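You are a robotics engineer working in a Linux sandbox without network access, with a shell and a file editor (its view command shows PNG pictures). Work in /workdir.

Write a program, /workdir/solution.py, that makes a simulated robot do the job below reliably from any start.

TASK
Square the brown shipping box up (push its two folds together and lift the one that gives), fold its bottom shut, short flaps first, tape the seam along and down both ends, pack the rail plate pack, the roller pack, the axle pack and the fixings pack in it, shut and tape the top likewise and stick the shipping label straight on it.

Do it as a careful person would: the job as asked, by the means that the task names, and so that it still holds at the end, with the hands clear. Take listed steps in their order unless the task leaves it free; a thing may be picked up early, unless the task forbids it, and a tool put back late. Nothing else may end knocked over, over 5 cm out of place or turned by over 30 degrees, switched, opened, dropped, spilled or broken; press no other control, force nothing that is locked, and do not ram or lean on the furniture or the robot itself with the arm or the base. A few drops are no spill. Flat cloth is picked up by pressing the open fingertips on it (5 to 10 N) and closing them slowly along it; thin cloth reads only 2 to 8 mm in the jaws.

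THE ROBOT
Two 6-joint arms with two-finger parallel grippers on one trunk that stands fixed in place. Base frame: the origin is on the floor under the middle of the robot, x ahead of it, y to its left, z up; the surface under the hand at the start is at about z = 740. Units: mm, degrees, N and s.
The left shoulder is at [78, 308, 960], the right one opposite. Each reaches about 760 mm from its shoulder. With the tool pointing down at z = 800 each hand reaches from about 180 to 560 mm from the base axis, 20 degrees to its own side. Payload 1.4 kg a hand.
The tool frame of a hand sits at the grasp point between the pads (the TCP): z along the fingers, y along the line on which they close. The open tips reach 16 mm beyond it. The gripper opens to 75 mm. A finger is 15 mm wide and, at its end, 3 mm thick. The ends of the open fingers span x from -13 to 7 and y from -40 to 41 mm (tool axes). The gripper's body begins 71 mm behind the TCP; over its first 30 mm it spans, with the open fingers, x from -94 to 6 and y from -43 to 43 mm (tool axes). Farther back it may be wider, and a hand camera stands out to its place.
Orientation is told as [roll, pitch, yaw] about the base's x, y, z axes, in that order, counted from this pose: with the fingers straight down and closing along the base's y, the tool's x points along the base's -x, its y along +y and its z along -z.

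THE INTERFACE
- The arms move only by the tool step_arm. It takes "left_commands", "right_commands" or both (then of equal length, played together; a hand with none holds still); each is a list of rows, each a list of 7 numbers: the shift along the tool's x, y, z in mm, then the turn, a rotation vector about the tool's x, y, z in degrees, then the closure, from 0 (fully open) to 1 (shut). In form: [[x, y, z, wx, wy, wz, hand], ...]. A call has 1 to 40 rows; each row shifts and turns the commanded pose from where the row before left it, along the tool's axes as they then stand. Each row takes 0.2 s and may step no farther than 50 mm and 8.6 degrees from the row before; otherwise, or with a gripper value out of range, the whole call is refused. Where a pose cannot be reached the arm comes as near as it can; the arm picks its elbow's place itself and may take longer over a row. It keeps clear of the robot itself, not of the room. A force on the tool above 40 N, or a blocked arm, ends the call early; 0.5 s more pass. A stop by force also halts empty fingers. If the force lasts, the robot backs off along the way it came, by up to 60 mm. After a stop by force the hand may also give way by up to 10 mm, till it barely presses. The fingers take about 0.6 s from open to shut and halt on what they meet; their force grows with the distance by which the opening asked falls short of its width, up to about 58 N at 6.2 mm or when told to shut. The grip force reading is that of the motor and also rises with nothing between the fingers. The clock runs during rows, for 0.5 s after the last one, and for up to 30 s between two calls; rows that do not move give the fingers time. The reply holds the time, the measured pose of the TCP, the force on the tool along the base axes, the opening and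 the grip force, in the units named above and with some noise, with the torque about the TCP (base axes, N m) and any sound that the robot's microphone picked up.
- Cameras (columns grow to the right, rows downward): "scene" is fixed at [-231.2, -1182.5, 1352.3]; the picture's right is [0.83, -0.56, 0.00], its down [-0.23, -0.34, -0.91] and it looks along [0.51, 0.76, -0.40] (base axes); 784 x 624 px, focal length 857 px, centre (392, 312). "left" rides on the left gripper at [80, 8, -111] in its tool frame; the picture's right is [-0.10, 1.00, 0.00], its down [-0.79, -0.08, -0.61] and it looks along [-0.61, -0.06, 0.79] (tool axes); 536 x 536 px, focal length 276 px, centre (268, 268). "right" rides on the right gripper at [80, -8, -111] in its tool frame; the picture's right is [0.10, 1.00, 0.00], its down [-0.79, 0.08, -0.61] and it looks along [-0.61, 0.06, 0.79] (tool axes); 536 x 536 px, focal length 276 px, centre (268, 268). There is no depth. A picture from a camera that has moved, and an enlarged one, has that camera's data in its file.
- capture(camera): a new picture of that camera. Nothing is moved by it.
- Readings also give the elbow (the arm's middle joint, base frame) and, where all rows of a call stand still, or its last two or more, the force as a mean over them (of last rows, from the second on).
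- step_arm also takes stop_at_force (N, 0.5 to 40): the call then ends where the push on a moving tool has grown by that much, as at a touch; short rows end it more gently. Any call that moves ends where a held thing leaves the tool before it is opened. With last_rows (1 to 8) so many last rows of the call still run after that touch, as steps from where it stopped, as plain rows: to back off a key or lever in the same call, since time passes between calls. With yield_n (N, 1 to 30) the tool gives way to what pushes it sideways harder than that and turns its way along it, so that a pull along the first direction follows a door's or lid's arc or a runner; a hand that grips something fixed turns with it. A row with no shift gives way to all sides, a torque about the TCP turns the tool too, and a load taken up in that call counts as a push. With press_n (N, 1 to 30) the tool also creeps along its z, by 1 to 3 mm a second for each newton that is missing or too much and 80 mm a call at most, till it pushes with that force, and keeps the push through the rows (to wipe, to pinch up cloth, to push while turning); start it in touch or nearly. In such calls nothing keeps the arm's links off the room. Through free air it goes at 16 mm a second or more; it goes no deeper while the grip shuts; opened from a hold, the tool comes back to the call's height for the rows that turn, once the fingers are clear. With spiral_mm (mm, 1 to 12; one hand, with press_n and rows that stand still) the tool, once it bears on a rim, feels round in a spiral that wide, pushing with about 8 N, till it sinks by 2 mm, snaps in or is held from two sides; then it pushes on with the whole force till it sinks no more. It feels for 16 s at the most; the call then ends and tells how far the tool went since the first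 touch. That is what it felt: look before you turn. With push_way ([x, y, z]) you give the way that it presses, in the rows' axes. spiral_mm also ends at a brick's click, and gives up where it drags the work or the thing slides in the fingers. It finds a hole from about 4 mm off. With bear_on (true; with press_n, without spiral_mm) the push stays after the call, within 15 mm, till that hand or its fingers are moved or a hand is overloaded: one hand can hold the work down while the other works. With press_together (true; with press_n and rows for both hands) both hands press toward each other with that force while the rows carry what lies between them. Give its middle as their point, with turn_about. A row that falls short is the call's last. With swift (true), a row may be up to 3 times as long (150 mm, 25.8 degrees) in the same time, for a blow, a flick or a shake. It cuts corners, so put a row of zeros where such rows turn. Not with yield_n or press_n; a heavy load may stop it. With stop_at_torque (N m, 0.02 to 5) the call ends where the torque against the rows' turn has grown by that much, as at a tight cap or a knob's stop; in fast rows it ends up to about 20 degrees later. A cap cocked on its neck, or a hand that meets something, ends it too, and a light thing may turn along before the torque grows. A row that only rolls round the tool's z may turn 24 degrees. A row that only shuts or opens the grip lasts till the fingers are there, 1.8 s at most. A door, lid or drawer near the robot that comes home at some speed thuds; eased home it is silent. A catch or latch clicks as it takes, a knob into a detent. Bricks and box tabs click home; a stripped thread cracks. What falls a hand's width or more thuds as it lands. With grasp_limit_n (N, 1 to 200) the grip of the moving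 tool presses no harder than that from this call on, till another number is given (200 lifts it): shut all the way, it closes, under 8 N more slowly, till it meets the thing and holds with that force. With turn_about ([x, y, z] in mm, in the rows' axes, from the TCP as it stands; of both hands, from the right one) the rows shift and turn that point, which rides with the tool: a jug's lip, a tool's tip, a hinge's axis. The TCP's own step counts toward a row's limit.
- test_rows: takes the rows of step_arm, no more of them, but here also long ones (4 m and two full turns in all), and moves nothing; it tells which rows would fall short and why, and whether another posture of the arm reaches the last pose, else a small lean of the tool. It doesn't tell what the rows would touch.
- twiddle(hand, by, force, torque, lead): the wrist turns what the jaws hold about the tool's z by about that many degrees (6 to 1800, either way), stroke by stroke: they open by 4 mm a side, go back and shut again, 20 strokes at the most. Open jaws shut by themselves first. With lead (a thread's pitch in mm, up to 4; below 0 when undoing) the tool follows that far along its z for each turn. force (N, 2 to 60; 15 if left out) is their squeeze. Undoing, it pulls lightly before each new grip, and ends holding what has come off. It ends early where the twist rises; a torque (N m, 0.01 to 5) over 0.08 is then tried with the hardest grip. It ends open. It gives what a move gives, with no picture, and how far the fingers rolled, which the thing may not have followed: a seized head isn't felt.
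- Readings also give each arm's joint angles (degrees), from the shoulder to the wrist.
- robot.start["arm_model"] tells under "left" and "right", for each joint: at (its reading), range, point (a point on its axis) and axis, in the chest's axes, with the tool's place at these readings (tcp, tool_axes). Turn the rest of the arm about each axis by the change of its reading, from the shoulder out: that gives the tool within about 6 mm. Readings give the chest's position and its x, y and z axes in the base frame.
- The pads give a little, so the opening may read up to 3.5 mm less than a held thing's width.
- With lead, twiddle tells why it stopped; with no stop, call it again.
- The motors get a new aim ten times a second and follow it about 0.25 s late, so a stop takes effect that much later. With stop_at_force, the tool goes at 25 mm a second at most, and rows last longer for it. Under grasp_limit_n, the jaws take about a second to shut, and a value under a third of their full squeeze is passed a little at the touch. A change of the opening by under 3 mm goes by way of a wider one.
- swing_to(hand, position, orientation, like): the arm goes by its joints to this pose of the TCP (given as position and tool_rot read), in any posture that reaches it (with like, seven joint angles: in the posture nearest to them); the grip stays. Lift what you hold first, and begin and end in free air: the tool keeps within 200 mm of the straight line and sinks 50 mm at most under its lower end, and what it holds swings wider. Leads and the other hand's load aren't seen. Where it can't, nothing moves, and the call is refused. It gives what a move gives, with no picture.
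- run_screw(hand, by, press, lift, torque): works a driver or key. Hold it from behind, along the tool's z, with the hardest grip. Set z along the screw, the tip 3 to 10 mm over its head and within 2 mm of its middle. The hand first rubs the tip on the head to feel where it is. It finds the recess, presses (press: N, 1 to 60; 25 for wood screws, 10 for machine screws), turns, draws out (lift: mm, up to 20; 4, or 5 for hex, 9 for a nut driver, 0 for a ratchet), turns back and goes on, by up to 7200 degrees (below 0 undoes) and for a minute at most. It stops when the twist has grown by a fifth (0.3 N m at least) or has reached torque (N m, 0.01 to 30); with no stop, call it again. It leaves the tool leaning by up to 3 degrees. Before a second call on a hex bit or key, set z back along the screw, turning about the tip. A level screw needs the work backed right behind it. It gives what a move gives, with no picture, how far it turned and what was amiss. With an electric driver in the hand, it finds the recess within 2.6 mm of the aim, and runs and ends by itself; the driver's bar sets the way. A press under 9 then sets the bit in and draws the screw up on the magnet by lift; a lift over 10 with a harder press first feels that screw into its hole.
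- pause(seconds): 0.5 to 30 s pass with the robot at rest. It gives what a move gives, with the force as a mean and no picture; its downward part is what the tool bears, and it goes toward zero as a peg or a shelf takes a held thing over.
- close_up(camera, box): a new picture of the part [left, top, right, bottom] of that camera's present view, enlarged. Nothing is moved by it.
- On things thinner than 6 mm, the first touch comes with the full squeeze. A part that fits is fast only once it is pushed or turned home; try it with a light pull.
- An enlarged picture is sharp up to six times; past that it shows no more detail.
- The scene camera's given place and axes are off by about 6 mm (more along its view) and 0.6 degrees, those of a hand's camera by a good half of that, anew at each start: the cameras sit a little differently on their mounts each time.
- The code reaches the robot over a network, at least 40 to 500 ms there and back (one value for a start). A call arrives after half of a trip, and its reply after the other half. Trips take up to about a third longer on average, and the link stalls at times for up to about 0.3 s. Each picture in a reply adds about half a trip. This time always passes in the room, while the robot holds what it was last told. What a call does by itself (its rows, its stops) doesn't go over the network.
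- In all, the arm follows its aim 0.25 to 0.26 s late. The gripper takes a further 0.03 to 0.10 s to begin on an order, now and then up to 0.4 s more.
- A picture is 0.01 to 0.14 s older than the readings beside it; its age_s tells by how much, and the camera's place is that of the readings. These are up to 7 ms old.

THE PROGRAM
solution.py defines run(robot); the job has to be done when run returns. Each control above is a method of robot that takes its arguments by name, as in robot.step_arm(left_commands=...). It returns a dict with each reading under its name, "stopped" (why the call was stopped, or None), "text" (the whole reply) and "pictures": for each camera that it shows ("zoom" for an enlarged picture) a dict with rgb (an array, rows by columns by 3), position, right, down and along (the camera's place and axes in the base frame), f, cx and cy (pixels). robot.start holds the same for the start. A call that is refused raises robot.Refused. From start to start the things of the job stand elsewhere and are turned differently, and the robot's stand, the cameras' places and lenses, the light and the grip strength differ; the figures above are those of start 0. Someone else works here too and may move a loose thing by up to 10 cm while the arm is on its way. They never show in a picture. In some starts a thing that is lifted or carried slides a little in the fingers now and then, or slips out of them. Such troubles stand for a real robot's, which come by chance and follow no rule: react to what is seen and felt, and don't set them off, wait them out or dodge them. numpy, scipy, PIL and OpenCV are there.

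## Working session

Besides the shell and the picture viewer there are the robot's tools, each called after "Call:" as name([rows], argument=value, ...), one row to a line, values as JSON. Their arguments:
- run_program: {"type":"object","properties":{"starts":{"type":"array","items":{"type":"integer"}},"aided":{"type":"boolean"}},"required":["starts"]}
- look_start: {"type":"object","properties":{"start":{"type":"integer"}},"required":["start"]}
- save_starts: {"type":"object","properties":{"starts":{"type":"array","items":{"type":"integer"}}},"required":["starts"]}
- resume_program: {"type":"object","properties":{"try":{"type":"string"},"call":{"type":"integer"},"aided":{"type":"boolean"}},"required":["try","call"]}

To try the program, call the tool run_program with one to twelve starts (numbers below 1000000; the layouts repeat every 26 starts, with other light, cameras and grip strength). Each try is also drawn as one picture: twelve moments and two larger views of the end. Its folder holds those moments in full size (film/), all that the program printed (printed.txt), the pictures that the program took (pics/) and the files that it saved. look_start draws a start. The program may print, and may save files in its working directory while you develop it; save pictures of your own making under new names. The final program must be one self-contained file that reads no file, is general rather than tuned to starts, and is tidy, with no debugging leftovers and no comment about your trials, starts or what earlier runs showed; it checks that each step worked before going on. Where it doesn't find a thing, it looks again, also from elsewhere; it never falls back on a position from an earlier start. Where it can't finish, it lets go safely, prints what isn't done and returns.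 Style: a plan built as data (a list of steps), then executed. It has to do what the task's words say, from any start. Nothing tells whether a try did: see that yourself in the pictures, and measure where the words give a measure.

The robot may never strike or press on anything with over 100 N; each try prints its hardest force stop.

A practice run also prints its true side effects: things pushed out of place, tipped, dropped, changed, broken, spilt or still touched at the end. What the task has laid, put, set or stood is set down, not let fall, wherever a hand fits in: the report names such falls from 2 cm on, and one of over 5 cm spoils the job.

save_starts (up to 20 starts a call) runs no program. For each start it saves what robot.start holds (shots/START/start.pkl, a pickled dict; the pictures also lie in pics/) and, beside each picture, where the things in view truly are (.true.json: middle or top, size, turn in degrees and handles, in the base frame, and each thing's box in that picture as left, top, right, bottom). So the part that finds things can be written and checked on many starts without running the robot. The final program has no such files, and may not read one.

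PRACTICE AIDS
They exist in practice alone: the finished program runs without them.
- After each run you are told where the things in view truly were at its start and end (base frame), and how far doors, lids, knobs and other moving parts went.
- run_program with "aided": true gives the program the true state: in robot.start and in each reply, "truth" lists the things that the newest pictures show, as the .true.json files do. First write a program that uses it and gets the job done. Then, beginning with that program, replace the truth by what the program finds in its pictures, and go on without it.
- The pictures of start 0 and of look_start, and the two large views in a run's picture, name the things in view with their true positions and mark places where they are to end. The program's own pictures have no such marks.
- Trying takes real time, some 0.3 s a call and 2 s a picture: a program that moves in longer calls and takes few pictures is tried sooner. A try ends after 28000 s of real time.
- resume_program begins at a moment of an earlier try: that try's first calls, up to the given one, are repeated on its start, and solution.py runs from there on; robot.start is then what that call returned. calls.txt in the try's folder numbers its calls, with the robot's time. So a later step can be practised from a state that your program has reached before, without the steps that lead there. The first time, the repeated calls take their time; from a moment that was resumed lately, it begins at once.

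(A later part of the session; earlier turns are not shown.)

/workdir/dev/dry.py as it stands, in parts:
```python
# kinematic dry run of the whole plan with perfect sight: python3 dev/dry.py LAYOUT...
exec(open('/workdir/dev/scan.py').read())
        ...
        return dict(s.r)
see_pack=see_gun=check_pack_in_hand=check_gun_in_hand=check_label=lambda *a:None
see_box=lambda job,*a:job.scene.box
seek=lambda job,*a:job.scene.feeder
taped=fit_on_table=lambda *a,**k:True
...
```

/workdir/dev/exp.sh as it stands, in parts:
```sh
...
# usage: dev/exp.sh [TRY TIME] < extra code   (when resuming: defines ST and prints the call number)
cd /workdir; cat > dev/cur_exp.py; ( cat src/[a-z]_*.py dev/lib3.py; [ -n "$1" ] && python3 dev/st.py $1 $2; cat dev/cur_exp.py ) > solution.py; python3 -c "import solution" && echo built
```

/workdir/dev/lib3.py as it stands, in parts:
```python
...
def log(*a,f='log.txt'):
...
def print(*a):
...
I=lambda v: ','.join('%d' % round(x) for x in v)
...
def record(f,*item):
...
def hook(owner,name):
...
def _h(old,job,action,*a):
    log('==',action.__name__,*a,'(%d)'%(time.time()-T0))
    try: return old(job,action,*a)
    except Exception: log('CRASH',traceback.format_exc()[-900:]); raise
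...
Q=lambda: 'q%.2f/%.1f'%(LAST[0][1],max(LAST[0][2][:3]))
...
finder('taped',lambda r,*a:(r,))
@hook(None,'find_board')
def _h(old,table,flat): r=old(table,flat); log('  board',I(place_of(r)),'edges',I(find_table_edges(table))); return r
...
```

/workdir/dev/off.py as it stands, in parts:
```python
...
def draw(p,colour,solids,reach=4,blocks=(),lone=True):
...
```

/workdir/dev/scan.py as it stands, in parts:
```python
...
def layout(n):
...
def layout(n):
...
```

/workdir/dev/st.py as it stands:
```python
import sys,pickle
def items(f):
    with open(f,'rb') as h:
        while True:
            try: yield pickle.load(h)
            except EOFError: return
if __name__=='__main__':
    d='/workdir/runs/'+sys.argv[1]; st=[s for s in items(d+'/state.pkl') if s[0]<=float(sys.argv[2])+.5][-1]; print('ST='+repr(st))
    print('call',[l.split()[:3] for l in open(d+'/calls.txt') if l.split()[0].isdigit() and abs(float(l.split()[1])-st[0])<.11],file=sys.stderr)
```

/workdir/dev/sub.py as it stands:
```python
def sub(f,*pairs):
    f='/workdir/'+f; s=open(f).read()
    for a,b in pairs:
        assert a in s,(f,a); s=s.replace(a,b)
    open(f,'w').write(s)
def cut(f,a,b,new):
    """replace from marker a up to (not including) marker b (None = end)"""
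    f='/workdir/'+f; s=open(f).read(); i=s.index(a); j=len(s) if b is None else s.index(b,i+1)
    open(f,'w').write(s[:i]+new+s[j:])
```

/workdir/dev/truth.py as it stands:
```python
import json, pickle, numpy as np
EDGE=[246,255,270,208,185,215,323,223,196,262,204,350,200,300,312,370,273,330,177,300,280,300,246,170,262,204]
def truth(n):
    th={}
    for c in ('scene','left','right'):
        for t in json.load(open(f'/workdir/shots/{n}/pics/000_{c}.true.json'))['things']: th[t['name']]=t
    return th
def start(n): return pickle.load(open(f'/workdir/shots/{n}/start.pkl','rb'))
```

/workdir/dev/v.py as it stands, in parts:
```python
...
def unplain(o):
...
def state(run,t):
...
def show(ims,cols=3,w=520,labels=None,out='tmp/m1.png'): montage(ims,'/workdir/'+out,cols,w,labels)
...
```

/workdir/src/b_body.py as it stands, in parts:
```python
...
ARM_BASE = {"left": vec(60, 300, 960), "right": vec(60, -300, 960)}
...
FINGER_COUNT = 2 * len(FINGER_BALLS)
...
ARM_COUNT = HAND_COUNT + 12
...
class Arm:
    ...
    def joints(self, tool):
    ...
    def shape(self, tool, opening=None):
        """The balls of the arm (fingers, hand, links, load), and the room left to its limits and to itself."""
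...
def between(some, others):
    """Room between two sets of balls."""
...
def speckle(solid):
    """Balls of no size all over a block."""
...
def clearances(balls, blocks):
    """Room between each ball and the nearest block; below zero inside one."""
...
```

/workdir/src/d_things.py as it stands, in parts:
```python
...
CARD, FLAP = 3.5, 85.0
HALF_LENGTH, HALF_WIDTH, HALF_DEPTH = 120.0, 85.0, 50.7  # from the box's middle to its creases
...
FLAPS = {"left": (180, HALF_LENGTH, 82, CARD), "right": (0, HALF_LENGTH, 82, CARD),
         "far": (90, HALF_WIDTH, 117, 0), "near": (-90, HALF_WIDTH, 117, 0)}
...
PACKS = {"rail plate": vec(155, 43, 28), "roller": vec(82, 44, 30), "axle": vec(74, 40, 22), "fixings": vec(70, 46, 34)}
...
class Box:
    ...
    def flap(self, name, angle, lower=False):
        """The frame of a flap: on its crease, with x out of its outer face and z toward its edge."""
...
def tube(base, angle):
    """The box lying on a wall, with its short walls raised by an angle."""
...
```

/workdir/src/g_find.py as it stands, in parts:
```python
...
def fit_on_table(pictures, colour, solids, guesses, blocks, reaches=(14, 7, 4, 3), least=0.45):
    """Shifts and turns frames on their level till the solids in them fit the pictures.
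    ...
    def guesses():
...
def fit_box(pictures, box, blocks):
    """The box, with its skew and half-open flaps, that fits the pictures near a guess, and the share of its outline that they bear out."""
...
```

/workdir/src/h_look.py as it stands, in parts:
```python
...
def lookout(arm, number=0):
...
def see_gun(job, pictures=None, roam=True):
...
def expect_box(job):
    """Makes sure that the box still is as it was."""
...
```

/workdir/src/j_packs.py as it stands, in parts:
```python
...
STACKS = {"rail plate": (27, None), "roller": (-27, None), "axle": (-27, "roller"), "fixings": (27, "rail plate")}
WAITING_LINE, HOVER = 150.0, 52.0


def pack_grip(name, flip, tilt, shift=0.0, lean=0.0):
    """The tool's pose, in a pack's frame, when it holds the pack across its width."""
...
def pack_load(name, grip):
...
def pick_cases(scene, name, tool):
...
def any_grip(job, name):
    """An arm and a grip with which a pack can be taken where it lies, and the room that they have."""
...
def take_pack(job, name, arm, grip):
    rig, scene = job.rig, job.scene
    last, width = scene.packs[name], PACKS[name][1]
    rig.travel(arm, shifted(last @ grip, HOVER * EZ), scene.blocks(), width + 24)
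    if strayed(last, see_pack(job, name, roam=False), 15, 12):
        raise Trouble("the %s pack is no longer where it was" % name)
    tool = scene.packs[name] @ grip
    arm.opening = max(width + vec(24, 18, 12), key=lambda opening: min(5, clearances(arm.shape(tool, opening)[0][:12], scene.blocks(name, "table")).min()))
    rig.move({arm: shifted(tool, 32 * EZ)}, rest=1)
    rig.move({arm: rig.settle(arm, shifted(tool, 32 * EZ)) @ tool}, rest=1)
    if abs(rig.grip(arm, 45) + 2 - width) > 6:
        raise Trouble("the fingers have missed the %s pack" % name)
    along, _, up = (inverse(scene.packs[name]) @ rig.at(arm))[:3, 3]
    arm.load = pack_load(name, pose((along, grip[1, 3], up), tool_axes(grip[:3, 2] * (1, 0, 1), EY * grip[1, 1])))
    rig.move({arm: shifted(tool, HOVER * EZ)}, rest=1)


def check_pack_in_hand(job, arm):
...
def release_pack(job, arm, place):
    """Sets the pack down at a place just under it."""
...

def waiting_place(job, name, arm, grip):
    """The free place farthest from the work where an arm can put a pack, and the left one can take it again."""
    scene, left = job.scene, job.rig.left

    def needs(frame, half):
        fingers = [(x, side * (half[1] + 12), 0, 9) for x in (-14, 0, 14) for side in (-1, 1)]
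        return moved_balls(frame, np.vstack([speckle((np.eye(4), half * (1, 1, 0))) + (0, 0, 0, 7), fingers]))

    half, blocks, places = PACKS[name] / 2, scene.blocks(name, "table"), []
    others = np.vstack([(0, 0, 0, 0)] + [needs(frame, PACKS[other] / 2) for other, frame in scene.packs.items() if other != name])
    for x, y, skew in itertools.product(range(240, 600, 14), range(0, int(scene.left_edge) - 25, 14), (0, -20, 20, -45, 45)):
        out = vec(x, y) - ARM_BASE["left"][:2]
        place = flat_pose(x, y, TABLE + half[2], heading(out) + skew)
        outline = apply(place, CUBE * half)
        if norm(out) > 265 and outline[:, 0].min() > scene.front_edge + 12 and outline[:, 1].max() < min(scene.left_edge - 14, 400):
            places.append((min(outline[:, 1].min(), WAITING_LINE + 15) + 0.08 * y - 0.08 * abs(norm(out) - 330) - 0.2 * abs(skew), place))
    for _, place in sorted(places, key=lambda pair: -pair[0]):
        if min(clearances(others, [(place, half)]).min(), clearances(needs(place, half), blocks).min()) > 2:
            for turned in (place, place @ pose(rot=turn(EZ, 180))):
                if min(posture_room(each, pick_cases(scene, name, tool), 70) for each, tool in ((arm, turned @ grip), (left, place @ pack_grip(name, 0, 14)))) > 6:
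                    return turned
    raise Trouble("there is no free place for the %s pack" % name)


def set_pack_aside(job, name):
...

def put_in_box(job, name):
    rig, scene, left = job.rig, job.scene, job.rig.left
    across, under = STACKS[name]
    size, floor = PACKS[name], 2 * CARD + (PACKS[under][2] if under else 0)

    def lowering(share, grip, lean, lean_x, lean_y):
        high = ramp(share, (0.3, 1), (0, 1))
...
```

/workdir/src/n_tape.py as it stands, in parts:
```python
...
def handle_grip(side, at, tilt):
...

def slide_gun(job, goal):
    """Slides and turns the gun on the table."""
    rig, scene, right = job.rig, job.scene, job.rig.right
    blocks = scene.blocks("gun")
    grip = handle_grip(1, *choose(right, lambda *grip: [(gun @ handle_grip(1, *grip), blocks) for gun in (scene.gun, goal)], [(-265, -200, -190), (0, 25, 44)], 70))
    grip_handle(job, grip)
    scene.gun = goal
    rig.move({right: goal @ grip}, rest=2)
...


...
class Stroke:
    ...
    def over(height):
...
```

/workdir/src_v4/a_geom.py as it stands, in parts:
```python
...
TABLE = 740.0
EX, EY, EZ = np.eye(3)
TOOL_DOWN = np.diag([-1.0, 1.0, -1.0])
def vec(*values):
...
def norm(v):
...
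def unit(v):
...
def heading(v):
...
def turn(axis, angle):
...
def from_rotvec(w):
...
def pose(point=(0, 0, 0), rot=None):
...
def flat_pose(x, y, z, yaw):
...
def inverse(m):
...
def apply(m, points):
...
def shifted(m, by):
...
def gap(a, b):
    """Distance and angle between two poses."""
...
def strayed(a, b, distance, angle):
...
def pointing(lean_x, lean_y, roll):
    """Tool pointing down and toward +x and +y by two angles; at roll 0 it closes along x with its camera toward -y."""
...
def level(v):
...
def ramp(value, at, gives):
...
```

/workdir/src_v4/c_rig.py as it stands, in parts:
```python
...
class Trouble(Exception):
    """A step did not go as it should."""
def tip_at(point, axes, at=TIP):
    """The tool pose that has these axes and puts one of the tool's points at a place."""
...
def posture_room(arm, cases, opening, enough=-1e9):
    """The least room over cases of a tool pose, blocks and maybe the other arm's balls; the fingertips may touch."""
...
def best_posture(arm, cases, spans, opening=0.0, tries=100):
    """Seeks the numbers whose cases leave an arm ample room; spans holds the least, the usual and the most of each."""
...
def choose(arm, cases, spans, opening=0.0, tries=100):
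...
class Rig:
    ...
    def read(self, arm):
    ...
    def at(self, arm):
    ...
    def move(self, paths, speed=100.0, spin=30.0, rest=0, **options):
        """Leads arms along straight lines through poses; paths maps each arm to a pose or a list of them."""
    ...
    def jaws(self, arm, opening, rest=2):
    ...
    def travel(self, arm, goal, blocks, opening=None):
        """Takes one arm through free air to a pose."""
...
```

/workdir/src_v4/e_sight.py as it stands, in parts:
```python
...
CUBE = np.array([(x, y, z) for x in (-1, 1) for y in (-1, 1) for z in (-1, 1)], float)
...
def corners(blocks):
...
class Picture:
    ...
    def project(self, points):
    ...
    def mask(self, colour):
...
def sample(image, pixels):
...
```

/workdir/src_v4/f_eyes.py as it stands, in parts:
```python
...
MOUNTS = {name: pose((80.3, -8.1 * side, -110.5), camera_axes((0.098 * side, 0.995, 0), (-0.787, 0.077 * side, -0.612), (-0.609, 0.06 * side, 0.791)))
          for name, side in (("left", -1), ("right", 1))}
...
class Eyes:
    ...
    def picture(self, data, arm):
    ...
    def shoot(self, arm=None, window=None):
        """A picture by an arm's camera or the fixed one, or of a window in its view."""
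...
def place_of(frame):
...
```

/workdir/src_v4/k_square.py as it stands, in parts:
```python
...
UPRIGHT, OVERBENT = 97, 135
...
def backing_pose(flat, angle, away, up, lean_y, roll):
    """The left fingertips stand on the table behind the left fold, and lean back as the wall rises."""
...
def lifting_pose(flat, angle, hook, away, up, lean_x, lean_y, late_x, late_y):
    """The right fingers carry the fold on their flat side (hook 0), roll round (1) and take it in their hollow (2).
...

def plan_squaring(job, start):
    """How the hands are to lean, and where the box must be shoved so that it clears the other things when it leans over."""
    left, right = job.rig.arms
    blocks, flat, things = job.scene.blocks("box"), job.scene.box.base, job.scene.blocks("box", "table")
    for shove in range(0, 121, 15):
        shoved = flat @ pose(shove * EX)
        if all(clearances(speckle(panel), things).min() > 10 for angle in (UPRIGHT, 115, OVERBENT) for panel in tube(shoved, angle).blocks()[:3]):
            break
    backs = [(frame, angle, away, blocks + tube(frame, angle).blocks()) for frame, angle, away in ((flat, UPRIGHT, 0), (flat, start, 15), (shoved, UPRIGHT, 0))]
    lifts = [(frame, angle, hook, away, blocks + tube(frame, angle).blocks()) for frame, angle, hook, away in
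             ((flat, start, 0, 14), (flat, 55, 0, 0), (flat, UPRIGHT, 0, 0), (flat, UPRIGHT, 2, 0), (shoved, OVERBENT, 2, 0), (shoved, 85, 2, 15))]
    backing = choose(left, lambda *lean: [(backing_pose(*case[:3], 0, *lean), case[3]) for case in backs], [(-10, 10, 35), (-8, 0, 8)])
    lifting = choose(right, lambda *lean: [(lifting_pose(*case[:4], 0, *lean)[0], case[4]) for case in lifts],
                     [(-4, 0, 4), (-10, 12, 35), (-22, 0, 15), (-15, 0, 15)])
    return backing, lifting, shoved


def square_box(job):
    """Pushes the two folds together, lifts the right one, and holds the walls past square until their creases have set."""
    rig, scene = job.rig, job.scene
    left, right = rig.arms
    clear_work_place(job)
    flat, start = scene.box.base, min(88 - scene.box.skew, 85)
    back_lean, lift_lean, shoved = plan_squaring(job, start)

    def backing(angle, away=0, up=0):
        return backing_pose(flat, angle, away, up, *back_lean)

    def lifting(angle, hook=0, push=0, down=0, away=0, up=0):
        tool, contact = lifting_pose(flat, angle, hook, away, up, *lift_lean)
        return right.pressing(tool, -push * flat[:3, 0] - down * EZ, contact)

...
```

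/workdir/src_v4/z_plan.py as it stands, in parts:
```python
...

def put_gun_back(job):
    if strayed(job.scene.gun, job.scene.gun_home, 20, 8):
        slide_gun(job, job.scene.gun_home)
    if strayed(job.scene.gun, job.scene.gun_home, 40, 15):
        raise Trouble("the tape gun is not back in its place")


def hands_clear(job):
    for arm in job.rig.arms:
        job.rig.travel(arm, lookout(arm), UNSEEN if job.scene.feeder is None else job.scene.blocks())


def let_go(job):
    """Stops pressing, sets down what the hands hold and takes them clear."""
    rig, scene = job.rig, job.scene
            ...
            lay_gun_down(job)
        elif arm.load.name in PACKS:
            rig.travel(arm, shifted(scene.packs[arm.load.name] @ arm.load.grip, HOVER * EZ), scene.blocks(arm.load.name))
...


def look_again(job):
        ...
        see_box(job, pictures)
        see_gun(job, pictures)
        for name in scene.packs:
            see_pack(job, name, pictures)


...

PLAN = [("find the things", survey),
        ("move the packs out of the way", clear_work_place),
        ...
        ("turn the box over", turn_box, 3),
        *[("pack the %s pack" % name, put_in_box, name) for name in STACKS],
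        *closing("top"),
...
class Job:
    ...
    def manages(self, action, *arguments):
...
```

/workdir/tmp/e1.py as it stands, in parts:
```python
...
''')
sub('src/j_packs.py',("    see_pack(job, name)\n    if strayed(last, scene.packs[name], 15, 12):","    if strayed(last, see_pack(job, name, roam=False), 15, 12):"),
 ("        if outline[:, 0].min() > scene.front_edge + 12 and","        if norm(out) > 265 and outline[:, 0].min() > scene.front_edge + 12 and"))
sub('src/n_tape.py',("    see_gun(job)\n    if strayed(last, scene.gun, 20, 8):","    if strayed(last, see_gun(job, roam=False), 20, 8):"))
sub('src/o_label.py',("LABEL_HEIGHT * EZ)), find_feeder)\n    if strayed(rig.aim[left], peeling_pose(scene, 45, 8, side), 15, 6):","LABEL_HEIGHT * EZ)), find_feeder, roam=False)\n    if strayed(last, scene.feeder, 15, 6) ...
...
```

```bash
cd /workdir && cat > tmp/e2.py <<'E'
import sys; sys.path.insert(0,'dev')
from sub import *
cut('src/k_square.py','def plan_squaring(','def square_box(','''def plan_squaring(job, start):
    """How the hands are to lean, how far from the middle of the folds they take hold,
    and where the box must be shoved so that it clears the other things when it leans over."""
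    left, right = job.rig.arms
    blocks, flat, things = job.scene.blocks("box"), job.scene.box.base, job.scene.blocks("box", "table")
    for shove in range(0, 121, 15):
        shoved = flat @ pose(shove * EX)
        if all(clearances(speckle(panel), things).min() > 10 for angle in (UPRIGHT, 115, OVERBENT) for panel in tube(shoved, angle).blocks()[:3]):
            break
    for aside in (0, -16, -32):
        backs, lifts = ([((frame @ pose(aside * EY), angle, *stage, 0), blocks + tube(frame, angle).blocks()) for frame, angle, *stage in stages] for stages in (
            [(flat, UPRIGHT, 0), (flat, start, 15), (shoved, UPRIGHT, 0)],
            [(flat, start, 0, 14), (flat, 55, 0, 0), (flat, UPRIGHT, 0, 0), (flat, UPRIGHT, 2, 0), (shoved, OVERBENT, 2, 0), (shoved, 85, 2, 15)]))
        backing, left_room = best_posture(left, lambda *lean: [(backing_pose(*stage, *lean), near) for stage, near in backs], [(-10, 10, 35), (-8, 0, 8)])
        lifting, right_room = best_posture(right, lambda *lean: [(lifting_pose(*stage, *lean)[0], near) for stage, near in lifts],
                                           [(-4, 0, 4), (-10, 12, 35), (-22, 0, 15), (-15, 0, 15)])
        yield min(left_room, right_room), backing, lifting, pose(aside * EY), shoved
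        if min(left_room, right_room) > 6:
            return


''')
sub('src/k_square.py',("    back_lean, lift_lean, shoved = plan_squaring(job, start)\n","""    room, back_lean, lift_lean, aside, shoved = max(plan_squaring(job, start), key=lambda plan: plan[0])
    if room < -8:
        raise Trouble("there is no room to square the box up")
"""),
 ("backing_pose(flat, angle, away, up, *back_lean)","backing_pose(flat @ aside, angle, away, up, *back_lean)"),
 ("lifting_pose(flat, angle, hook, away, up, *lift_lean)","lifting_pose(flat @ aside, angle, hook, away - ramp(push, (10, 20), (0, 20)), up, *lift_lean)"))
cut('src/j_packs.py','def put_in_box(',None,'''def place_in_box(box, name):
    across, under = STACKS[name]
    return box.frame @ pose((0, across, 2 * CARD + PACKS[name][2] / 2 + (PACKS[under][2] if under else 0)))


def plan_lowering(job, name):
    """The grip with which the left hand can reach a pack's place in the box, and the pack's poses on its way there from above (1)."""
    scene, blocks = job.scene, job.scene.blocks(name)

    def lowering(share, lean, lean_x, lean_y):
        place, high = place_in_box(scene.box, name), ramp(share, (0.3, 1), (0, 1))
        rise = TABLE + scene.box.top + FLAP + 28 + PACKS[name][2] / 2 - place[2, 3]
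        return place @ pose((0, STACKS[name][0] * ramp(share, (0.2, 0.6), (0, -0.6)), share * rise), from_rotvec((lean + high * (lean_y - lean), high * lean_x, 0)))

    def cases(tilt, shift, *leans):
        return [(lowering(share, *leans) @ pack_grip(name, 0, tilt, shift), blocks) for share in (0, 1, 0.3, 0.65)]

    tilt, shift, *leans = choose(job.rig.left, cases, [(0, 10, 18), (-5, 3, 16), (-10, 0, 10), (-25, 0, 10), (-10, 0, 25)], PACKS[name][1] + 12)
    return pack_grip(name, 0, tilt, shift), lambda share: lowering(share, *leans)


def leave_in_box(job, lowering):
    rig, left = job.rig, job.rig.left
    name, grip = left.load.name, left.load.grip
    release_pack(job, left, lowering(0))
    job.scene.packs.pop(name, None)
    rig.move({left: [lowering(share) @ grip for share in DEPTHS[::-1]]}, speed=150, rest=1)


def put_in_box(job, name):
    rig, scene, left = job.rig, job.scene, job.rig.left
    grip, lowering = plan_lowering(job, name)

    def room(frame):
        return posture_room(left, pick_cases(scene, name, frame @ grip), PACKS[name][1] + 20)

    def best_way_round():
        return max((scene.packs[name] @ pose(rot=turn(EZ, angle)) for angle in (0, 180)), key=room)

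    if room(best_way_round()) < 2:
        set_pack_aside(job, name)
    scene.packs[name] = best_way_round()
    rig.travel(rig.right, lookout(rig.right, 1), scene.blocks())
    take_pack(job, name, left, grip)
    rig.travel(left, lowering(1) @ left.load.grip, scene.blocks(name))
    check_pack_in_hand(job, left)
    expect_box(job)
    rig.move({left: [lowering(share) @ left.load.grip for share in DEPTHS]})
    leave_in_box(job, lowering)


def centre_in_box(job, name):
    """Looks at a pack in the box, and shifts it if it is in the way of a short flap."""
    rig, scene, left = job.rig, job.scene, job.rig.left
    for _ in range(3):
        place = place_in_box(scene.box, name)
        found = fit_on_table([job.eyes.shoot(left)], name, [CUBE * PACKS[name] / 2], [place], scene.blocks("table"), least=0.3)
        if found is None:
            raise Trouble("the %s pack is not in its place in the box" % name)
        off = (inverse(place) @ found)[0, 3]
        if abs(off) < (3.5 if STACKS[name][1] else 5):
            return
        grip, lowering = plan_lowering(job, name)
        rig.move({left: [lowering(share) @ grip for share in (*DEPTHS, 0)]}, rest=1)
        rig.grip(left, 45)
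        left.load = pack_load(name, shifted(grip, ((inverse(found) @ rig.at(left))[0, 3] - grip[0, 3]) * EX))
        leave_in_box(job, lowering)


''')
sub('src/j_packs.py',("WAITING_LINE, HOVER = 150.0, 52.0\n","WAITING_LINE, HOVER = 150.0, 52.0\nDEPTHS = (1, 0.8, 0.6, 0.3, 0.15)\n"))
E
python3 tmp/e2.py; grep -n "packed" src/*.py; grep -n "put_in_bo\|release_p\|settle\|jaws" runs/058_start33/moves.txt | awk -F: '{print $2}' | awk '$1>690 && $1<752' | cut -c1-100; grep -n "capture" runs/058_start33/calls.txt | awk '$2>630 && $2<752'; cat runs/058_start33/pics/007_left.json
```

```text
src/d_things.py:85:        self.packs, self.packed, self.doubts = {}, {}, []
src/l_carry.py:21:    lifted = TABLE + TUMBLE_HEIGHT - norm(toward_top) if tumble else first[2, 3] + (4 if scene.packed else 22)
src/z_plan.py:92:    print("The box is packed, taped and labelled.")
692 settle L -371,138,39 F0,-2,0 
706 put_in_bo L 11,-21,101 F-1,-2,-2 | b?/89/90/90 t0/0/1/0
708 release_p L 12,-25,59 F-1,1,0 | b89/89/90/90 t?/0/1/? 371,-17,792,-93
709 settle L 12,-27,53 F-1,0,-1 
710 release_p L 10,-28,43 F0,0,1 
711 release_p L 11,-28,43 F1,1,1 
713 jaws L 11,-28,42 F-1,1,0 
716 put_in_bo L 12,-9,229 F0,1,0 | b?/89/90/90 t0/0/1/0 371,-17,792,-94
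716 == put_in_box fixings (990)
725 settle L -257,-27,40 F0,0,0 
741 put_in_bo L 13,25,100 F2,3,-1 | b?/89/90/90 t0/0/1/0 371,-17,792,-94
743 release_p L 14,28,55 F0,1,-1 | b89/89/90/90 t?/0/?/0 371,-17,792,-93
744 settle L 13,29,53 F1,0,-3 
745 release_p L 14,29,45 F0,0,2 
746 release_p L 14,29,46 F-1,-2,2 
747 jaws L 13,30,46 F-1,2,0 
750 put_in_bo L 14,11,233 F1,-1,0 | b?/89/90/90 t0/0/1/0 371,-17,792,-94
289:289 632.8 s capture
291:291 633.7 s capture
299:299 646.9 s capture
309:309 666.9 s capture
311:311 667.8 s capture
319:319 681.2 s capture
329:329 702.9 s capture
331:331 703.8 s capture
339:339 716.0 s capture
349:349 735.7 s capture
351:351 736.6 s capture
352:352 737.4 s capture
353:353 737.9 s capture
354:354 738.4 s capture
362:362 750.4 s capture
{"position": [534.0, 95.1, 1023.0], "right": [0.6532, -0.6553, 0.3794], "down": [-0.469, 0.0434, 0.8821], "along": [-0.5945, -0.7541, -0.279], "f": 276.5, "cx": 268.0, "cy": 268.0, "age_s": 0.033}
```

```bash
cd /workdir && cat >> dev/v.py <<'E'
def call_picture(run,call):
    t=[float(l.split()[1]) for l in open('/workdir/runs/%s/calls.txt'%run) if l.split()[0]==str(call)][0]
    st=[s for s in items('/workdir/runs/%s/state.pkl'%run) if s[0]<=t+.01][-1]; job=state(run,st[0]-.49)
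    eyes=object.__new__(Eyes); eyes.rig=job.rig; _,_,eyes.casts,eyes.errors,_=unplain(list(st[1:]))
    f=glob.glob('/workdir/runs/%s/pics/%03d_*.png'%(run,call))[0]; data=json.load(open(f[:-3]+'json')); data['rgb']=cv2.imread(f)[...,::-1].copy()
    arm=min((None,*job.rig.arms),key=lambda A: norm(vec(*data['position'])-((job.rig.at(A)@MOUNTS[A.side])[:3,3] if A else (-231,-1182,1352))))
    p=eyes.picture(data,arm); p.file=f; return job,p
E
cat > tmp/b2.py <<'E'
exec(open('/workdir/dev/v.py').read())
ims=[]
for call,name in zip((299,319,339,362),STACKS):
    job,p=call_picture('058_start33',call); s=job.scene; s.box.upper=dict.fromkeys(FLAPS,0.); s.box.lower=dict.fromkeys(FLAPS,90.)
    s.box,borne=fit_box([p],s.box,s.blocks('box','table')); place=place_in_box(s.box,name)
    f=fit_on_table([p],name,[CUBE*PACKS[name]/2],[place],s.blocks('table'),least=.3)
    print(name,place_of(s.box.frame),'%.2f'%borne,None if f is None else place_of(inverse(place)@f))
    im=draw(p,'card',corners(s.box.blocks())); p.rgb=np.float32(im[...,::-1]); ims.append(draw(p,name,[apply(f if f is not None else place,CUBE*PACKS[name]/2)],blocks=s.blocks('table')))
show(ims,4,400)
E
python3 tmp/b2.py
```

```text
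rail plate [340.8 -40.5 -91.5] 0.00 NoneTraceback (most recent call last):
  File "/workdir/tmp/b2.py", line 4, in <module>
    job,p=call_picture('058_start33',call); s=job.scene; s.box.upper=dict.fromkeys(FLAPS,0.); s.box.lower=dict.fromkeys(FLAPS,90.)
          ~~~~~~~~~~~~^^^^^^^^^^^^^^^^^^^^
  File "<string>", line 37, in call_picture
IndexError: list index out of range
```

View /workdir/tmp/m1.png

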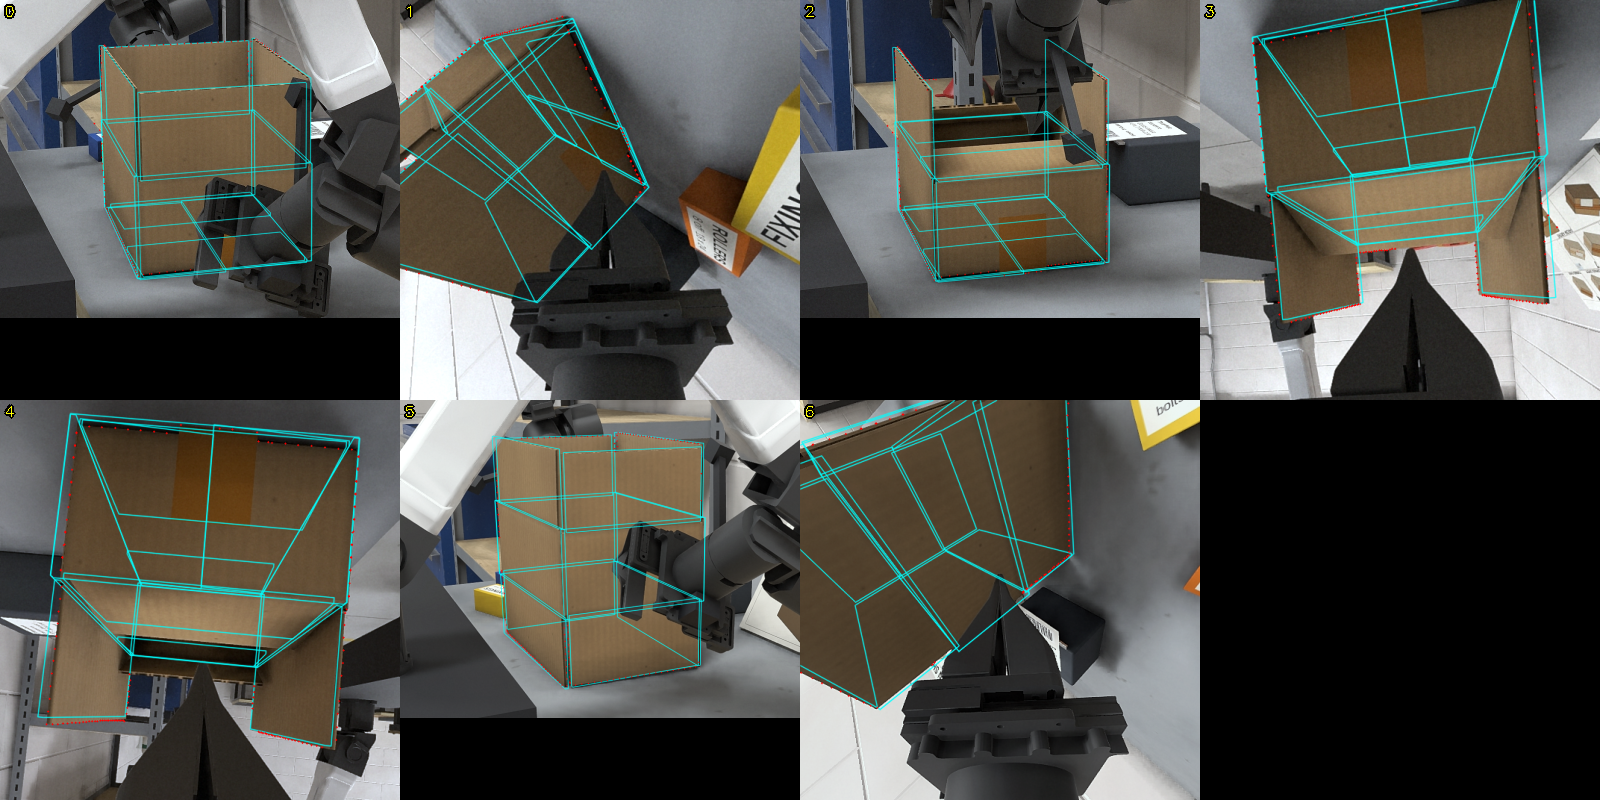

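```bash
cd /workdir && python3 - <<'E'
import sys; sys.path.insert(0,'dev')
from sub import *
sub('dev/v.py',("f=glob.glob('/workdir/runs/%s/pics/%03d_*.png'%(run,call))[0];","k=[int(l.split()[0]) for l in open('/workdir/runs/%s/calls.txt'%run) if 'capture' in l or 'close_up' in l].index(call); f=sorted((f for f in glob.glob('/workdir/runs/%s/pics/*.png'%run) if '/000_' not in f),key=lambda f:int(os.path.basename(f).split('_')[0]))[k];"))
E
python3 tmp/b2.py
```

```text
rail plate [369.4 -19.8 -93.6] 1.00 [-6.7  3.7 -0.5]
roller [372.8 -20.  -93.3] 1.00 [-8.2  2.5 -0.4]
axle [371.4 -20.2 -94. ] 1.00 [-9.9  3.1 -0.2]
fixings [373.  -19.6 -93.3] 1.00 [-8.5  4.5 -0.7]
```

View /workdir/tmp/m1.png

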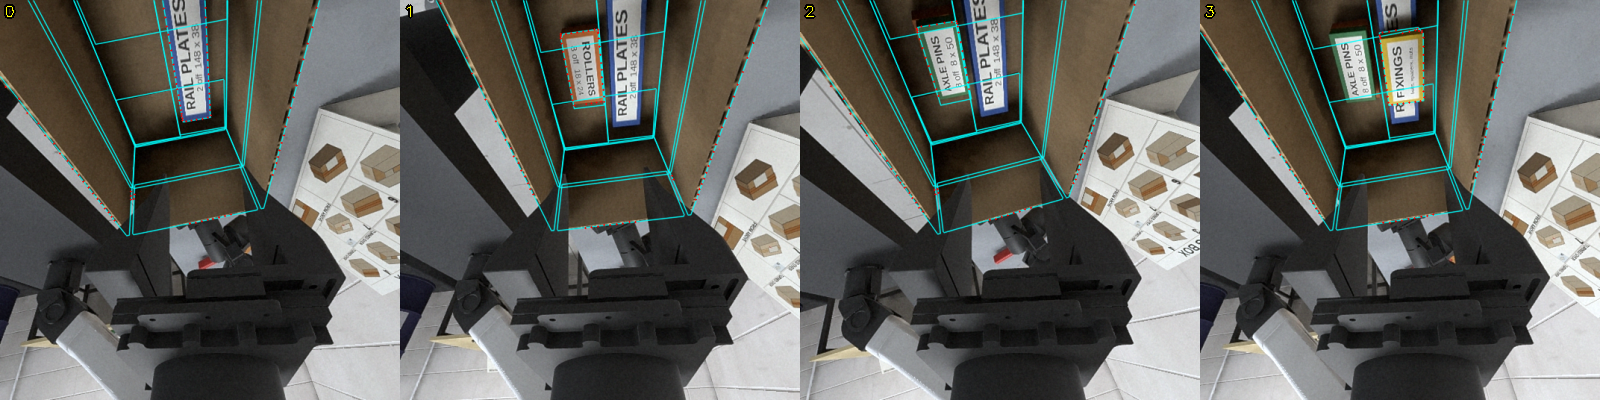

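```bash
cd /workdir && cat > tmp/e3.py <<'E'
import sys; sys.path.insert(0,'dev')
from sub import *
cut('src/j_packs.py','def centre_in_box(',None,'''def centre_in_box(job, name):
    """Looks for a pack in the box, and shifts it if it is in the way of a short flap."""
    rig, scene, left = job.rig, job.scene, job.rig.left
    grip, lowering = plan_lowering(job, name)
    if strayed(rig.aim[left], lowering(1) @ grip, 30, 15):
        rig.travel(left, lowering(1) @ grip, scene.blocks(), PACKS[name][1] + 11)
    for _ in range(3):
        picture = job.eyes.shoot(left)
        place = place_in_box(see_box(job, [picture], roam=False), name)
        found = fit_on_table([picture], name, [CUBE * PACKS[name] / 2], [place], scene.blocks("table"), (20, 12, 6, 4, 3), least=0.3)
        if found is None or strayed(place, found, 25, 10):
            floor = apply(scene.box.frame, [(u, v, 25) for u in range(-116, 117, 4) for v in range(-80, 81, 4)])
            if sample(picture.mask(name), picture.project(floor)[0]).sum() < 20:
                raise Trouble("the %s pack is not in the box" % name)
            return
        if abs((inverse(place) @ found)[0, 3]) < (3 if STACKS[name][1] else 5):
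            return
        rig.move({left: [lowering(share) @ grip for share in (*DEPTHS, 0)]}, rest=1)
        rig.grip(left, 45)
        left.load = pack_load(name, shifted(grip, ((inverse(found) @ rig.at(left))[0, 3] - grip[0, 3]) * EX))
        leave_in_box(job, lowering)


''')
sub('src/j_packs.py',("    rig, scene, left = job.rig, job.scene, job.rig.left\n    grip, lowering = plan_lowering(job, name)\n\n    def room","    rig, scene, left = job.rig, job.scene, job.rig.left\n    if name not in scene.packs:\n        return\n    lay_flat(job, name)\n    grip, lowering = plan_lowering(job, name)\n\n    def room"),
 ("    rig, scene = job.rig, job.scene\n    arm, grip, room = any_grip(job, name)\n","    rig, scene = job.rig, job.scene\n    lay_flat(job, name)\n    arm, grip, room = any_grip(job, name)\n"),
 ("def waiting_place(",'''def lay_flat(job, name):
    """Tips a pack over if it has come to lie on its side."""
    rig, scene = job.rig, job.scene
    last, (_, high, wide) = scene.packs[name], PACKS[name]
    if abs(last[2, 2]) > 0.5:
        return

    def tipping(angle, back, flip, way, tilt, lean):
        edge = flat_pose(*last[:2, 3], TABLE + angle / 20, heading(last[:3, 0]) + 180 * flip) @ pose(way * wide / 2 * EY, turn(EX, -way * angle))
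        return edge @ tip_at((0, -way * wide / 2, high - 18), turn(EX, way * lean) @ turn(EY, -tilt) @ TOOL_DOWN) @ pose(-back * EZ)

    def plan(arm, *manner):
        posture, room = best_posture(arm, lambda *posture: [(tipping(*stage, *manner, *posture), scene.blocks(name)) for stage in itertools.product((48, 0), (0, HOVER))],
                                     [(-15, 8, 45), (0, 0, 8)], wide + 20, tries=40)
        return room, arm, (*manner, *posture)

    room, arm, manner = max((plan(*each) for each in itertools.product(rig.arms, (0, 1), (1, -1))), key=lambda found: found[0])
    if room < -4:
        raise Trouble("no hand can tip the %s pack over" % name)
    rig.travel(arm, tipping(0, HOVER, *manner), scene.blocks(), wide + 24)
    if strayed(last, see_pack(job, name, roam=False), 8, 8):
        raise Trouble("the %s pack is no longer where it was" % name)
    rig.move({arm: tipping(0, 0, *manner)}, rest=1)
    rig.grip(arm, 20)
    rig.move({arm: [tipping(angle, 0, *manner) for angle in (16, 32, 48)]}, rest=1)
    rig.jaws(arm, wide + 20)
    rig.move({arm: tipping(48, HOVER, *manner)}, speed=40, rest=1)
    if abs(see_pack(job, name)[2, 2]) < 0.5:
        raise Trouble("the %s pack still lies on its side" % name)


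def waiting_place('''))
sub('src/d_things.py',("self.packs, self.packed, self.doubts = {}, {}, []","self.packs, self.doubts = {}, []"))
sub('src/l_carry.py',("(4 if scene.packed else 22)","(22 if box.turns < 3 else 4)"))
sub('src/n_tape.py',("def slide_gun(job, goal):",'''def sliding_grip(job, *guns):
    """The grip, with the camera toward the handle's end, that suits some places of the gun, and its room."""
    blocks = job.scene.blocks("gun")
    numbers, room = best_posture(job.rig.right, lambda *grip: [(gun @ handle_grip(1, *grip), blocks) for gun in guns], [(-265, -200, -190), (-20, 25, 44)], 70, tries=50)
    return handle_grip(1, *numbers), room


def draw_gun_nearer(job):
    """Hooks the shut fingers behind the handle and pulls it in."""
    rig, scene, right = job.rig, job.scene, job.rig.right
    gun, blocks = scene.gun, scene.blocks("gun")
    way = np.sign(apply(inverse(gun), ARM_BASE["right"])[1] - 36)

    def hooking(pulled, up, *lean):
        return tip_at(apply(gun, (-255, 36 + way * pulled, up - 15)), pointing(*lean))

    lean = choose(right, lambda *lean: [(hooking(*stage, *lean), blocks) for stage in ((-45, 60), (-45, 0), (45, 0))], [(-10, 25, 45), (-45, -25, 10), (-150, 0, 150)])
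    rig.travel(right, hooking(-45, 60, *lean), scene.blocks(), 0)
    if strayed(gun, see_gun(job, roam=False), 12, 4):
        raise Trouble("the tape gun is no longer where it was")
    rig.move({right: [hooking(*stage, *lean) for stage in ((-45, 0), (45, 0), (20, 0), (10, 70))]}, speed=50, rest=1)
    see_gun(job)


def slide_gun(job, goal):'''),
 ('''    blocks = scene.blocks("gun")
    grip = handle_grip(1, *choose(right, lambda *grip: [(gun @ handle_grip(1, *grip), blocks) for gun in (scene.gun, goal)], [(-265, -200, -190), (0, 25, 44)], 70))
''','''    if sliding_grip(job, scene.gun)[1] < 0:
        draw_gun_nearer(job)
    grip, room = sliding_grip(job, scene.gun, goal)
    if room < -8:
        raise Trouble("the tape gun is out of reach")
'''))
cut('src/z_plan.py','def put_gun_back(','def hands_clear(','''def put_gun_back(job):
    """Slides the gun to where it lay, or as near to that as the hand reaches."""
    scene = job.scene
    inward, middle = unit(level(ARM_BASE["right"] - scene.gun_home[:3, 3])), pose((-130, 48, 0))
    changes = sorted(itertools.product((0, 10, 20, 30), range(-20, 21, 5)), key=lambda change: norm(vec(*change) * (1, 2)))
    places = (shifted(scene.gun_home, shift * inward) @ middle @ pose(rot=turn(EZ, angle)) @ inverse(middle) for shift, angle in changes)
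    goal = next((place for place in places if sliding_grip(job, scene.gun, place)[1] > 2), scene.gun_home)
    if strayed(scene.gun, goal, 20, 8):
        slide_gun(job, goal)
    if strayed(scene.gun @ middle, scene.gun_home @ middle, 45, 26):
        raise Trouble("the tape gun is not back in its place")


''')
sub('src/z_plan.py',('''        see_gun(job, pictures)
        for name in scene.packs:
            see_pack(job, name, pictures)
''','''        job.manages(see_gun, pictures)
        for name in list(scene.packs):
            seen = job.manages(see_pack, name, pictures)
            if scene.box.turns == 3 and (not seen or np.all(np.abs(inverse(scene.box.frame) @ scene.packs[name])[:2, 3] < (HALF_LENGTH, HALF_WIDTH))):
                del scene.packs[name]  # it is looked for in the box later
'''),
('''        elif arm.load.name in PACKS:''','''        elif arm.load.name in scene.packs:'''),
('''        *[("pack the %s pack" % name, put_in_box, name) for name in STACKS],''','''        *[step for name in STACKS for step in packing(name)],'''),
('''PLAN = [''','''def packing(name):
    return [("put the %s pack in" % name, put_in_box, name), ("see that the %s pack lies right" % name, centre_in_box, name)]


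PLAN = ['''))
sub('dev/lib3.py',("log('==',action.__name__,*a,","log('==',action.__name__,*[x for x in a if not isinstance(x,list)],"),
 ("@hook(None,'find_board')","""@hook(None,'fit_on_table')
def _h(old,pics,colour,solids,guesses,*a,**k):
    r=old(pics,colour,solids,guesses,*a,**k); who=sys._getframe(2).f_code.co_name
    if who in('centre_in_box','<lambda>'):
        record('vision.pkl','fit_on_table',pics,colour,solids,guesses,*a); log('  lies',colour[:4],'NONE' if r is None else I(place_of(inverse(guesses[0])@r)),Q())
    return r
@hook(None,'find_board')"""))
sub('dev/dry.py',("see_pack=see_gun=check_pack_in_hand","see_pack=lambda job,name,*a,**k:job.scene.packs[name]\nsee_gun=lambda job,*a,**k:job.scene.gun\nPLAN=[s for s in PLAN if s[1] not in(centre_in_box,check_label)]\n_d=draw_gun_nearer\ndef draw_gun_nearer(job): _d(job); job.scene.gun=job.scene.gun@pose((-80,50,0),turn(EZ,-22))@pose((80,-50,0))\ncheck_pack_in_hand"),
 ("see_box=lambda job,*a:","see_box=lambda job,*a,**k:"),("seek=lambda job,*a:","seek=lambda job,*a,**k:"))
E
python3 tmp/e3.py; (timeout 550 python3 dev/dry.py 2 3 5 6 7 > tmp/d1.txt 2>&1 & timeout 550 python3 dev/dry.py 8 9 13 16 22 > tmp/d2.txt 2>&1; wait); cat tmp/d1.txt tmp/d2.txt | cut -c1-230
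```

```text
  2 put the rail plate pack  {'choose-l@plan_lowering': 6} 
  2 put the roller pack in {'choose-l@plan_lowering': 3} 
  2 fold the top's long flap {'hit-r@fold_long_flaps': -10, 'reach-r@fold_long_flaps': -3} 
2 sim 780 cpu 39 (453, -227, -74) (431, -149, -74) (365, -20, -92) (380, -150, -57) (365, -20, -92) (380, -150, -57)
  3 square the box up {} TROUBLE there is no room to square the box up @['dry_step', 'square_box']
3 sim 40 cpu 9 (393, -254, -63)
  5 put the rail plate pack  {'choose-l@plan_lowering': 5} 
  5 put the roller pack in {'choose-l@plan_lowering': 3} 
  5 fold the top's long flap {'hit-r@fold_long_flaps': -10, 'reach-r@fold_long_flaps': -3} 
5 sim 790 cpu 45 (423, -304, -90) (423, -222, -90) (365, -20, -92) (380, -150, -57) (380, -40, -92) (380, -150, -57)
  6 put the rail plate pack  {'choose-l@plan_lowering': 5} 
  6 put the roller pack in {'choose-l@plan_lowering': 4} 
6 sim 803 cpu 42 (493, -302, -90) (493, -235, -90) (397, -20, -92) (397, -150, -57) (397, 0, -92) (397, -150, -57)
  7 square the box up {'press-r@lifting': -6, 'reach-r@square_box': 0} 
  7 stand the box bottom up {'reach-r@carry_box': 0} 
  7 put the rail plate pack  {'choose-l@plan_lowering': 6} 
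  7 put the roller pack in {'choose-l@plan_lowering': 3} 
  7 fold the top's long flap {'hit-r@fold_long_flaps': -10, 'reach-r@fold_long_flaps': -3} 
7 sim 764 cpu 39 (394, -303, -70) (381, -269, -70) (365, -20, -92) (380, -150, -57) (365, -20, -92) (380, -150, -57)
  8 square the box up {'press-r@lifting': 0, 'reach-r@square_box': 0} 
  8 stand the box bottom up {'reach-r@carry_box': 0} 
  8 put the rail plate pack  {'choose-l@plan_lowering': 5} 
  8 put the roller pack in {'choose-l@plan_lowering': 3} 
  8 fold the top's long flap {'hit-r@fold_long_flaps': -10, 'reach-r@fold_long_flaps': -3} 
8 sim 800 cpu 47 (418, -325, -83) (412, -274, -83) (365, -20, -92) (380, -150, -57) (380, -40, -92) (380, -150, -57) (380, -220, -62)
  9 put the rail plate pack  {'choose-l@plan_lowering': 6} 
  9 put the roller pack in {'choose-l@plan_lowering': 3} 
  9 fold the top's long flap {'hit-r@fold_long_flaps': -10, 'reach-r@fold_long_flaps': -3} 
  9 stick the label on {} TROUBLE there is no place with room for this @['dry_step', 'stick_label', 'first_with_room']
9 sim 722 cpu 39 (422, -286, -99) (423, -279, -99) (365, -20, -92) (380, -150, -57) (365, -20, -92) (380, -150, -57)
  13 put the rail plate pack  {'choose-l@plan_lowering': 5} 
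  13 put the roller pack in {'choose-l@plan_lowering': 4} 
13 sim 746 cpu 35 (456, -179, -105) (473, -115, -105) (397, -20, -92) (397, -150, -57) (397, 0, -92) (397, -150, -57)
  16 put the rail plate pack  {'choose-l@plan_lowering': 5} 
  16 put the roller pack in {'choose-l@plan_lowering': 4} 
16 sim 785 cpu 38 (437, -301, -76) (417, -221, -76) (397, -20, -92) (397, -150, -57) (397, 0, -92) (397, -150, -57)
  22 put the rail plate pack  {'choose-l@plan_lowering': 6} 
  22 put the roller pack in {'choose-l@plan_lowering': 3} 
  22 fold the top's long flap {'hit-r@fold_long_flaps': -10, 'reach-r@fold_long_flaps': -3} 
22 sim 769 cpu 36 (441, -300, -90) (441, -233, -90) (365, -20, -92) (380, -150, -57) (365, -20, -92) (380, -150, -57)
```

```bash
cd /workdir && cat > dev/why.py <<'E'
exec(open('/workdir/dev/scan.py').read())
def why(arm,cases,opening):
    out=[]
    for i,(tool,blocks,*others) in enumerate(cases):
        balls,spare=arm.shape(tool,opening); room=clearances(balls,blocks); w=room.copy(); w[:4]=99; w[4:8]=4*w[4:8]+40; w[8:FINGER_COUNT]=2*w[8:FINGER_COUNT]+18; k=int(w[:ARM_COUNT].argmin())
        b=min(blocks,key=lambda b:clearances(balls[k:k+1],[b])[0]) if blocks else None
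        o=[round(between(balls,x)-10) for x in others]
        if min(2*spare,w[k],*o)<12: out.append('  case%d spare %d q=%s ball%d %d vs %s %s'%(i,2*spare,arm.joints(tool).round(),k,w[k],b and (b[0][:3,3].round(),b[1].round()),o))
    print('\n'.join(out))
_bp=best_posture
def best_posture(arm,cases,spans,opening=0.0,tries=100):
    p,r=_bp(arm,cases,spans,opening,tries)
    if r<LIMIT[0]: print(arm.side,round(r),p.round()); why(arm,list(cases(*p)),opening)
    return p,r
LIMIT=[4]
E
cat > tmp/t2.py <<'E'
exec(open('/workdir/dev/why.py').read())
for n in (3,0):
    j=layout(n); j.scene.packs={}; print(n,place_of(j.scene.box.base),place_of(j.scene.feeder))
    for p in plan_squaring(j,0): print('->',round(p[0]),p[3][1,3],round(gap(p[4],j.scene.box.base)[0]))
E
python3 tmp/t2.py
```

```text
3 [ 354.9 -178.3  -63.4] [517.4  53.9  20.3]
right -19 [  0.  12.  15. -15.]
  case3 spare 26 q=[  12.   28.   94.   70.  -18. -105.] ball24 8 vs (array([ 346., -160.,  914.]), array([  2., 120.,  51.])) []
  case4 spare 25 q=[  11.   32.  100.   60.  -18. -105.] ball11 5 vs (array([ 429., -327.,  805.]), array([ 2., 85., 51.])) []
  case5 spare -16 q=[  -8.   40.   74.   71.  -21. -126.] ball24 8 vs (array([ 409., -285.,  915.]), array([  2., 120.,  51.])) []
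-> -19 0.0 105
left 2 [-10.   8.]
  case0 spare 51 q=[-46.  42. 136. -40. -20. -92.] ball25 4 vs (array([-120.,    0.,  831.]), array([280., 450.,  31.])) []
  case2 spare 44 q=[-50.  52. 109. -23. -17. -96.] ball23 4 vs (array([600.,   0., 370.]), array([ 900., 1500.,  370.])) []
right -21 [  0.  12.  15. -15.]
  case3 spare 25 q=[  11.   24.   99.   68.  -18. -105.] ball24 8 vs (array([ 346., -160.,  914.]), array([  2., 120.,  51.])) []
  case4 spare 23 q=[  11.   29.  105.   58.  -18. -106.] ball11 5 vs (array([ 429., -327.,  805.]), array([ 2., 85., 51.])) []
  case5 spare -18 q=[  -9.   37.   79.   68.  -21. -127.] ball24 8 vs (array([ 409., -285.,  915.]), array([  2., 120.,  51.])) []
-> -21 -16.0 105
left -12 [-10.   8.]
  case0 spare 46 q=[-49.  42. 137. -41. -18. -95.] ball25 -9 vs (array([-120.,    0.,  831.]), array([280., 450.,  31.])) []
  case1 spare 55 q=[-49.  37. 128. -11. -16. -90.] ball25 7 vs (array([-120.,    0.,  831.]), array([280., 450.,  31.])) []
  case2 spare 41 q=[-52.  52. 110. -24. -15. -97.] ball23 4 vs (array([600.,   0., 370.]), array([ 900., 1500.,  370.])) []
right -24 [  0.  12.  15. -15.]
  case3 spare 23 q=[  11.   21.  104.   67.  -18. -106.] ball24 8 vs (array([ 346., -160.,  914.]), array([  2., 120.,  51.])) []
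  case4 spare 22 q=[  10.   26.  109.   56.  -18. -107.] ball11 5 vs (array([ 429., -327.,  805.]), array([ 2., 85., 51.])) []
  case5 spare -21 q=[ -11.   34.   84.   66.  -21. -129.] ball24 8 vs (array([ 409., -285.,  915.]), array([  2., 120.,  51.])) []
-> -24 -32.0 105
(made-up scene)
0 [ 432.8 -243.9  -62. ] [651.  13.   9.]
right -13 [  0.  16.  15. -15.]
  case0 spare -9 q=[-23.  86.  14.  70.  12. -50.] ball22 20 vs (array([ 681., -626.,  769.]), array([86., 63., 29.])) []
  case3 spare 1 q=[   2.   43.   70.   75.  -20. -117.] ball24 8 vs (array([ 423., -226.,  914.]), array([  2., 120.,  51.])) []
  case4 spare 28 q=[  15.   39.   88.   65.  -17. -104.] ball11 5 vs (array([ 461., -298.,  805.]), array([ 2., 85., 51.])) []
  case5 spare -9 q=[  -4.   49.   59.   78.  -20. -123.] ball24 8 vs (array([ 440., -257.,  915.]), array([  2., 120.,  51.])) []
-> -13 0.0 0
right -15 [ -0.  12.  15. -15.]
  case0 spare -11 q=[-24.  86.  14.  73.   9. -51.] ball22 18 vs (array([ 681., -626.,  769.]), array([86., 63., 29.])) []
  case3 spare 0 q=[   1.   39.   76.   72.  -20. -118.] ball24 8 vs (array([ 423., -226.,  914.]), array([  2., 120.,  51.])) []
  case4 spare 27 q=[  14.   36.   93.   63.  -17. -104.] ball11 5 vs (array([ 461., -298.,  805.]), array([ 2., 85., 51.])) []
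  case5 spare -12 q=[  -5.   45.   66.   74.  -20. -124.] ball24 8 vs (array([ 440., -257.,  915.]), array([  2., 120.,  51.])) []
-> -15 -16.0 0
right -17 [  0.  12.  15. -15.]
  case0 spare -4 q=[-25.  86.  14.  73.   9. -52.] ball22 20 vs (array([ 681., -626.,  769.]), array([86., 63., 29.])) []
  case3 spare -2 q=[  -0.   36.   82.   70.  -20. -119.] ball24 8 vs (array([ 423., -226.,  914.]), array([  2., 120.,  51.])) []
  case4 spare 26 q=[  13.   33.   98.   61.  -18. -105.] ball11 5 vs (array([ 461., -298.,  805.]), array([ 2., 85., 51.])) []
  case5 spare -14 q=[  -6.   41.   72.   71.  -20. -125.] ball24 8 vs (array([ 440., -257.,  915.]), array([  2., 120.,  51.])) []
-> -17 -32.0 0
```

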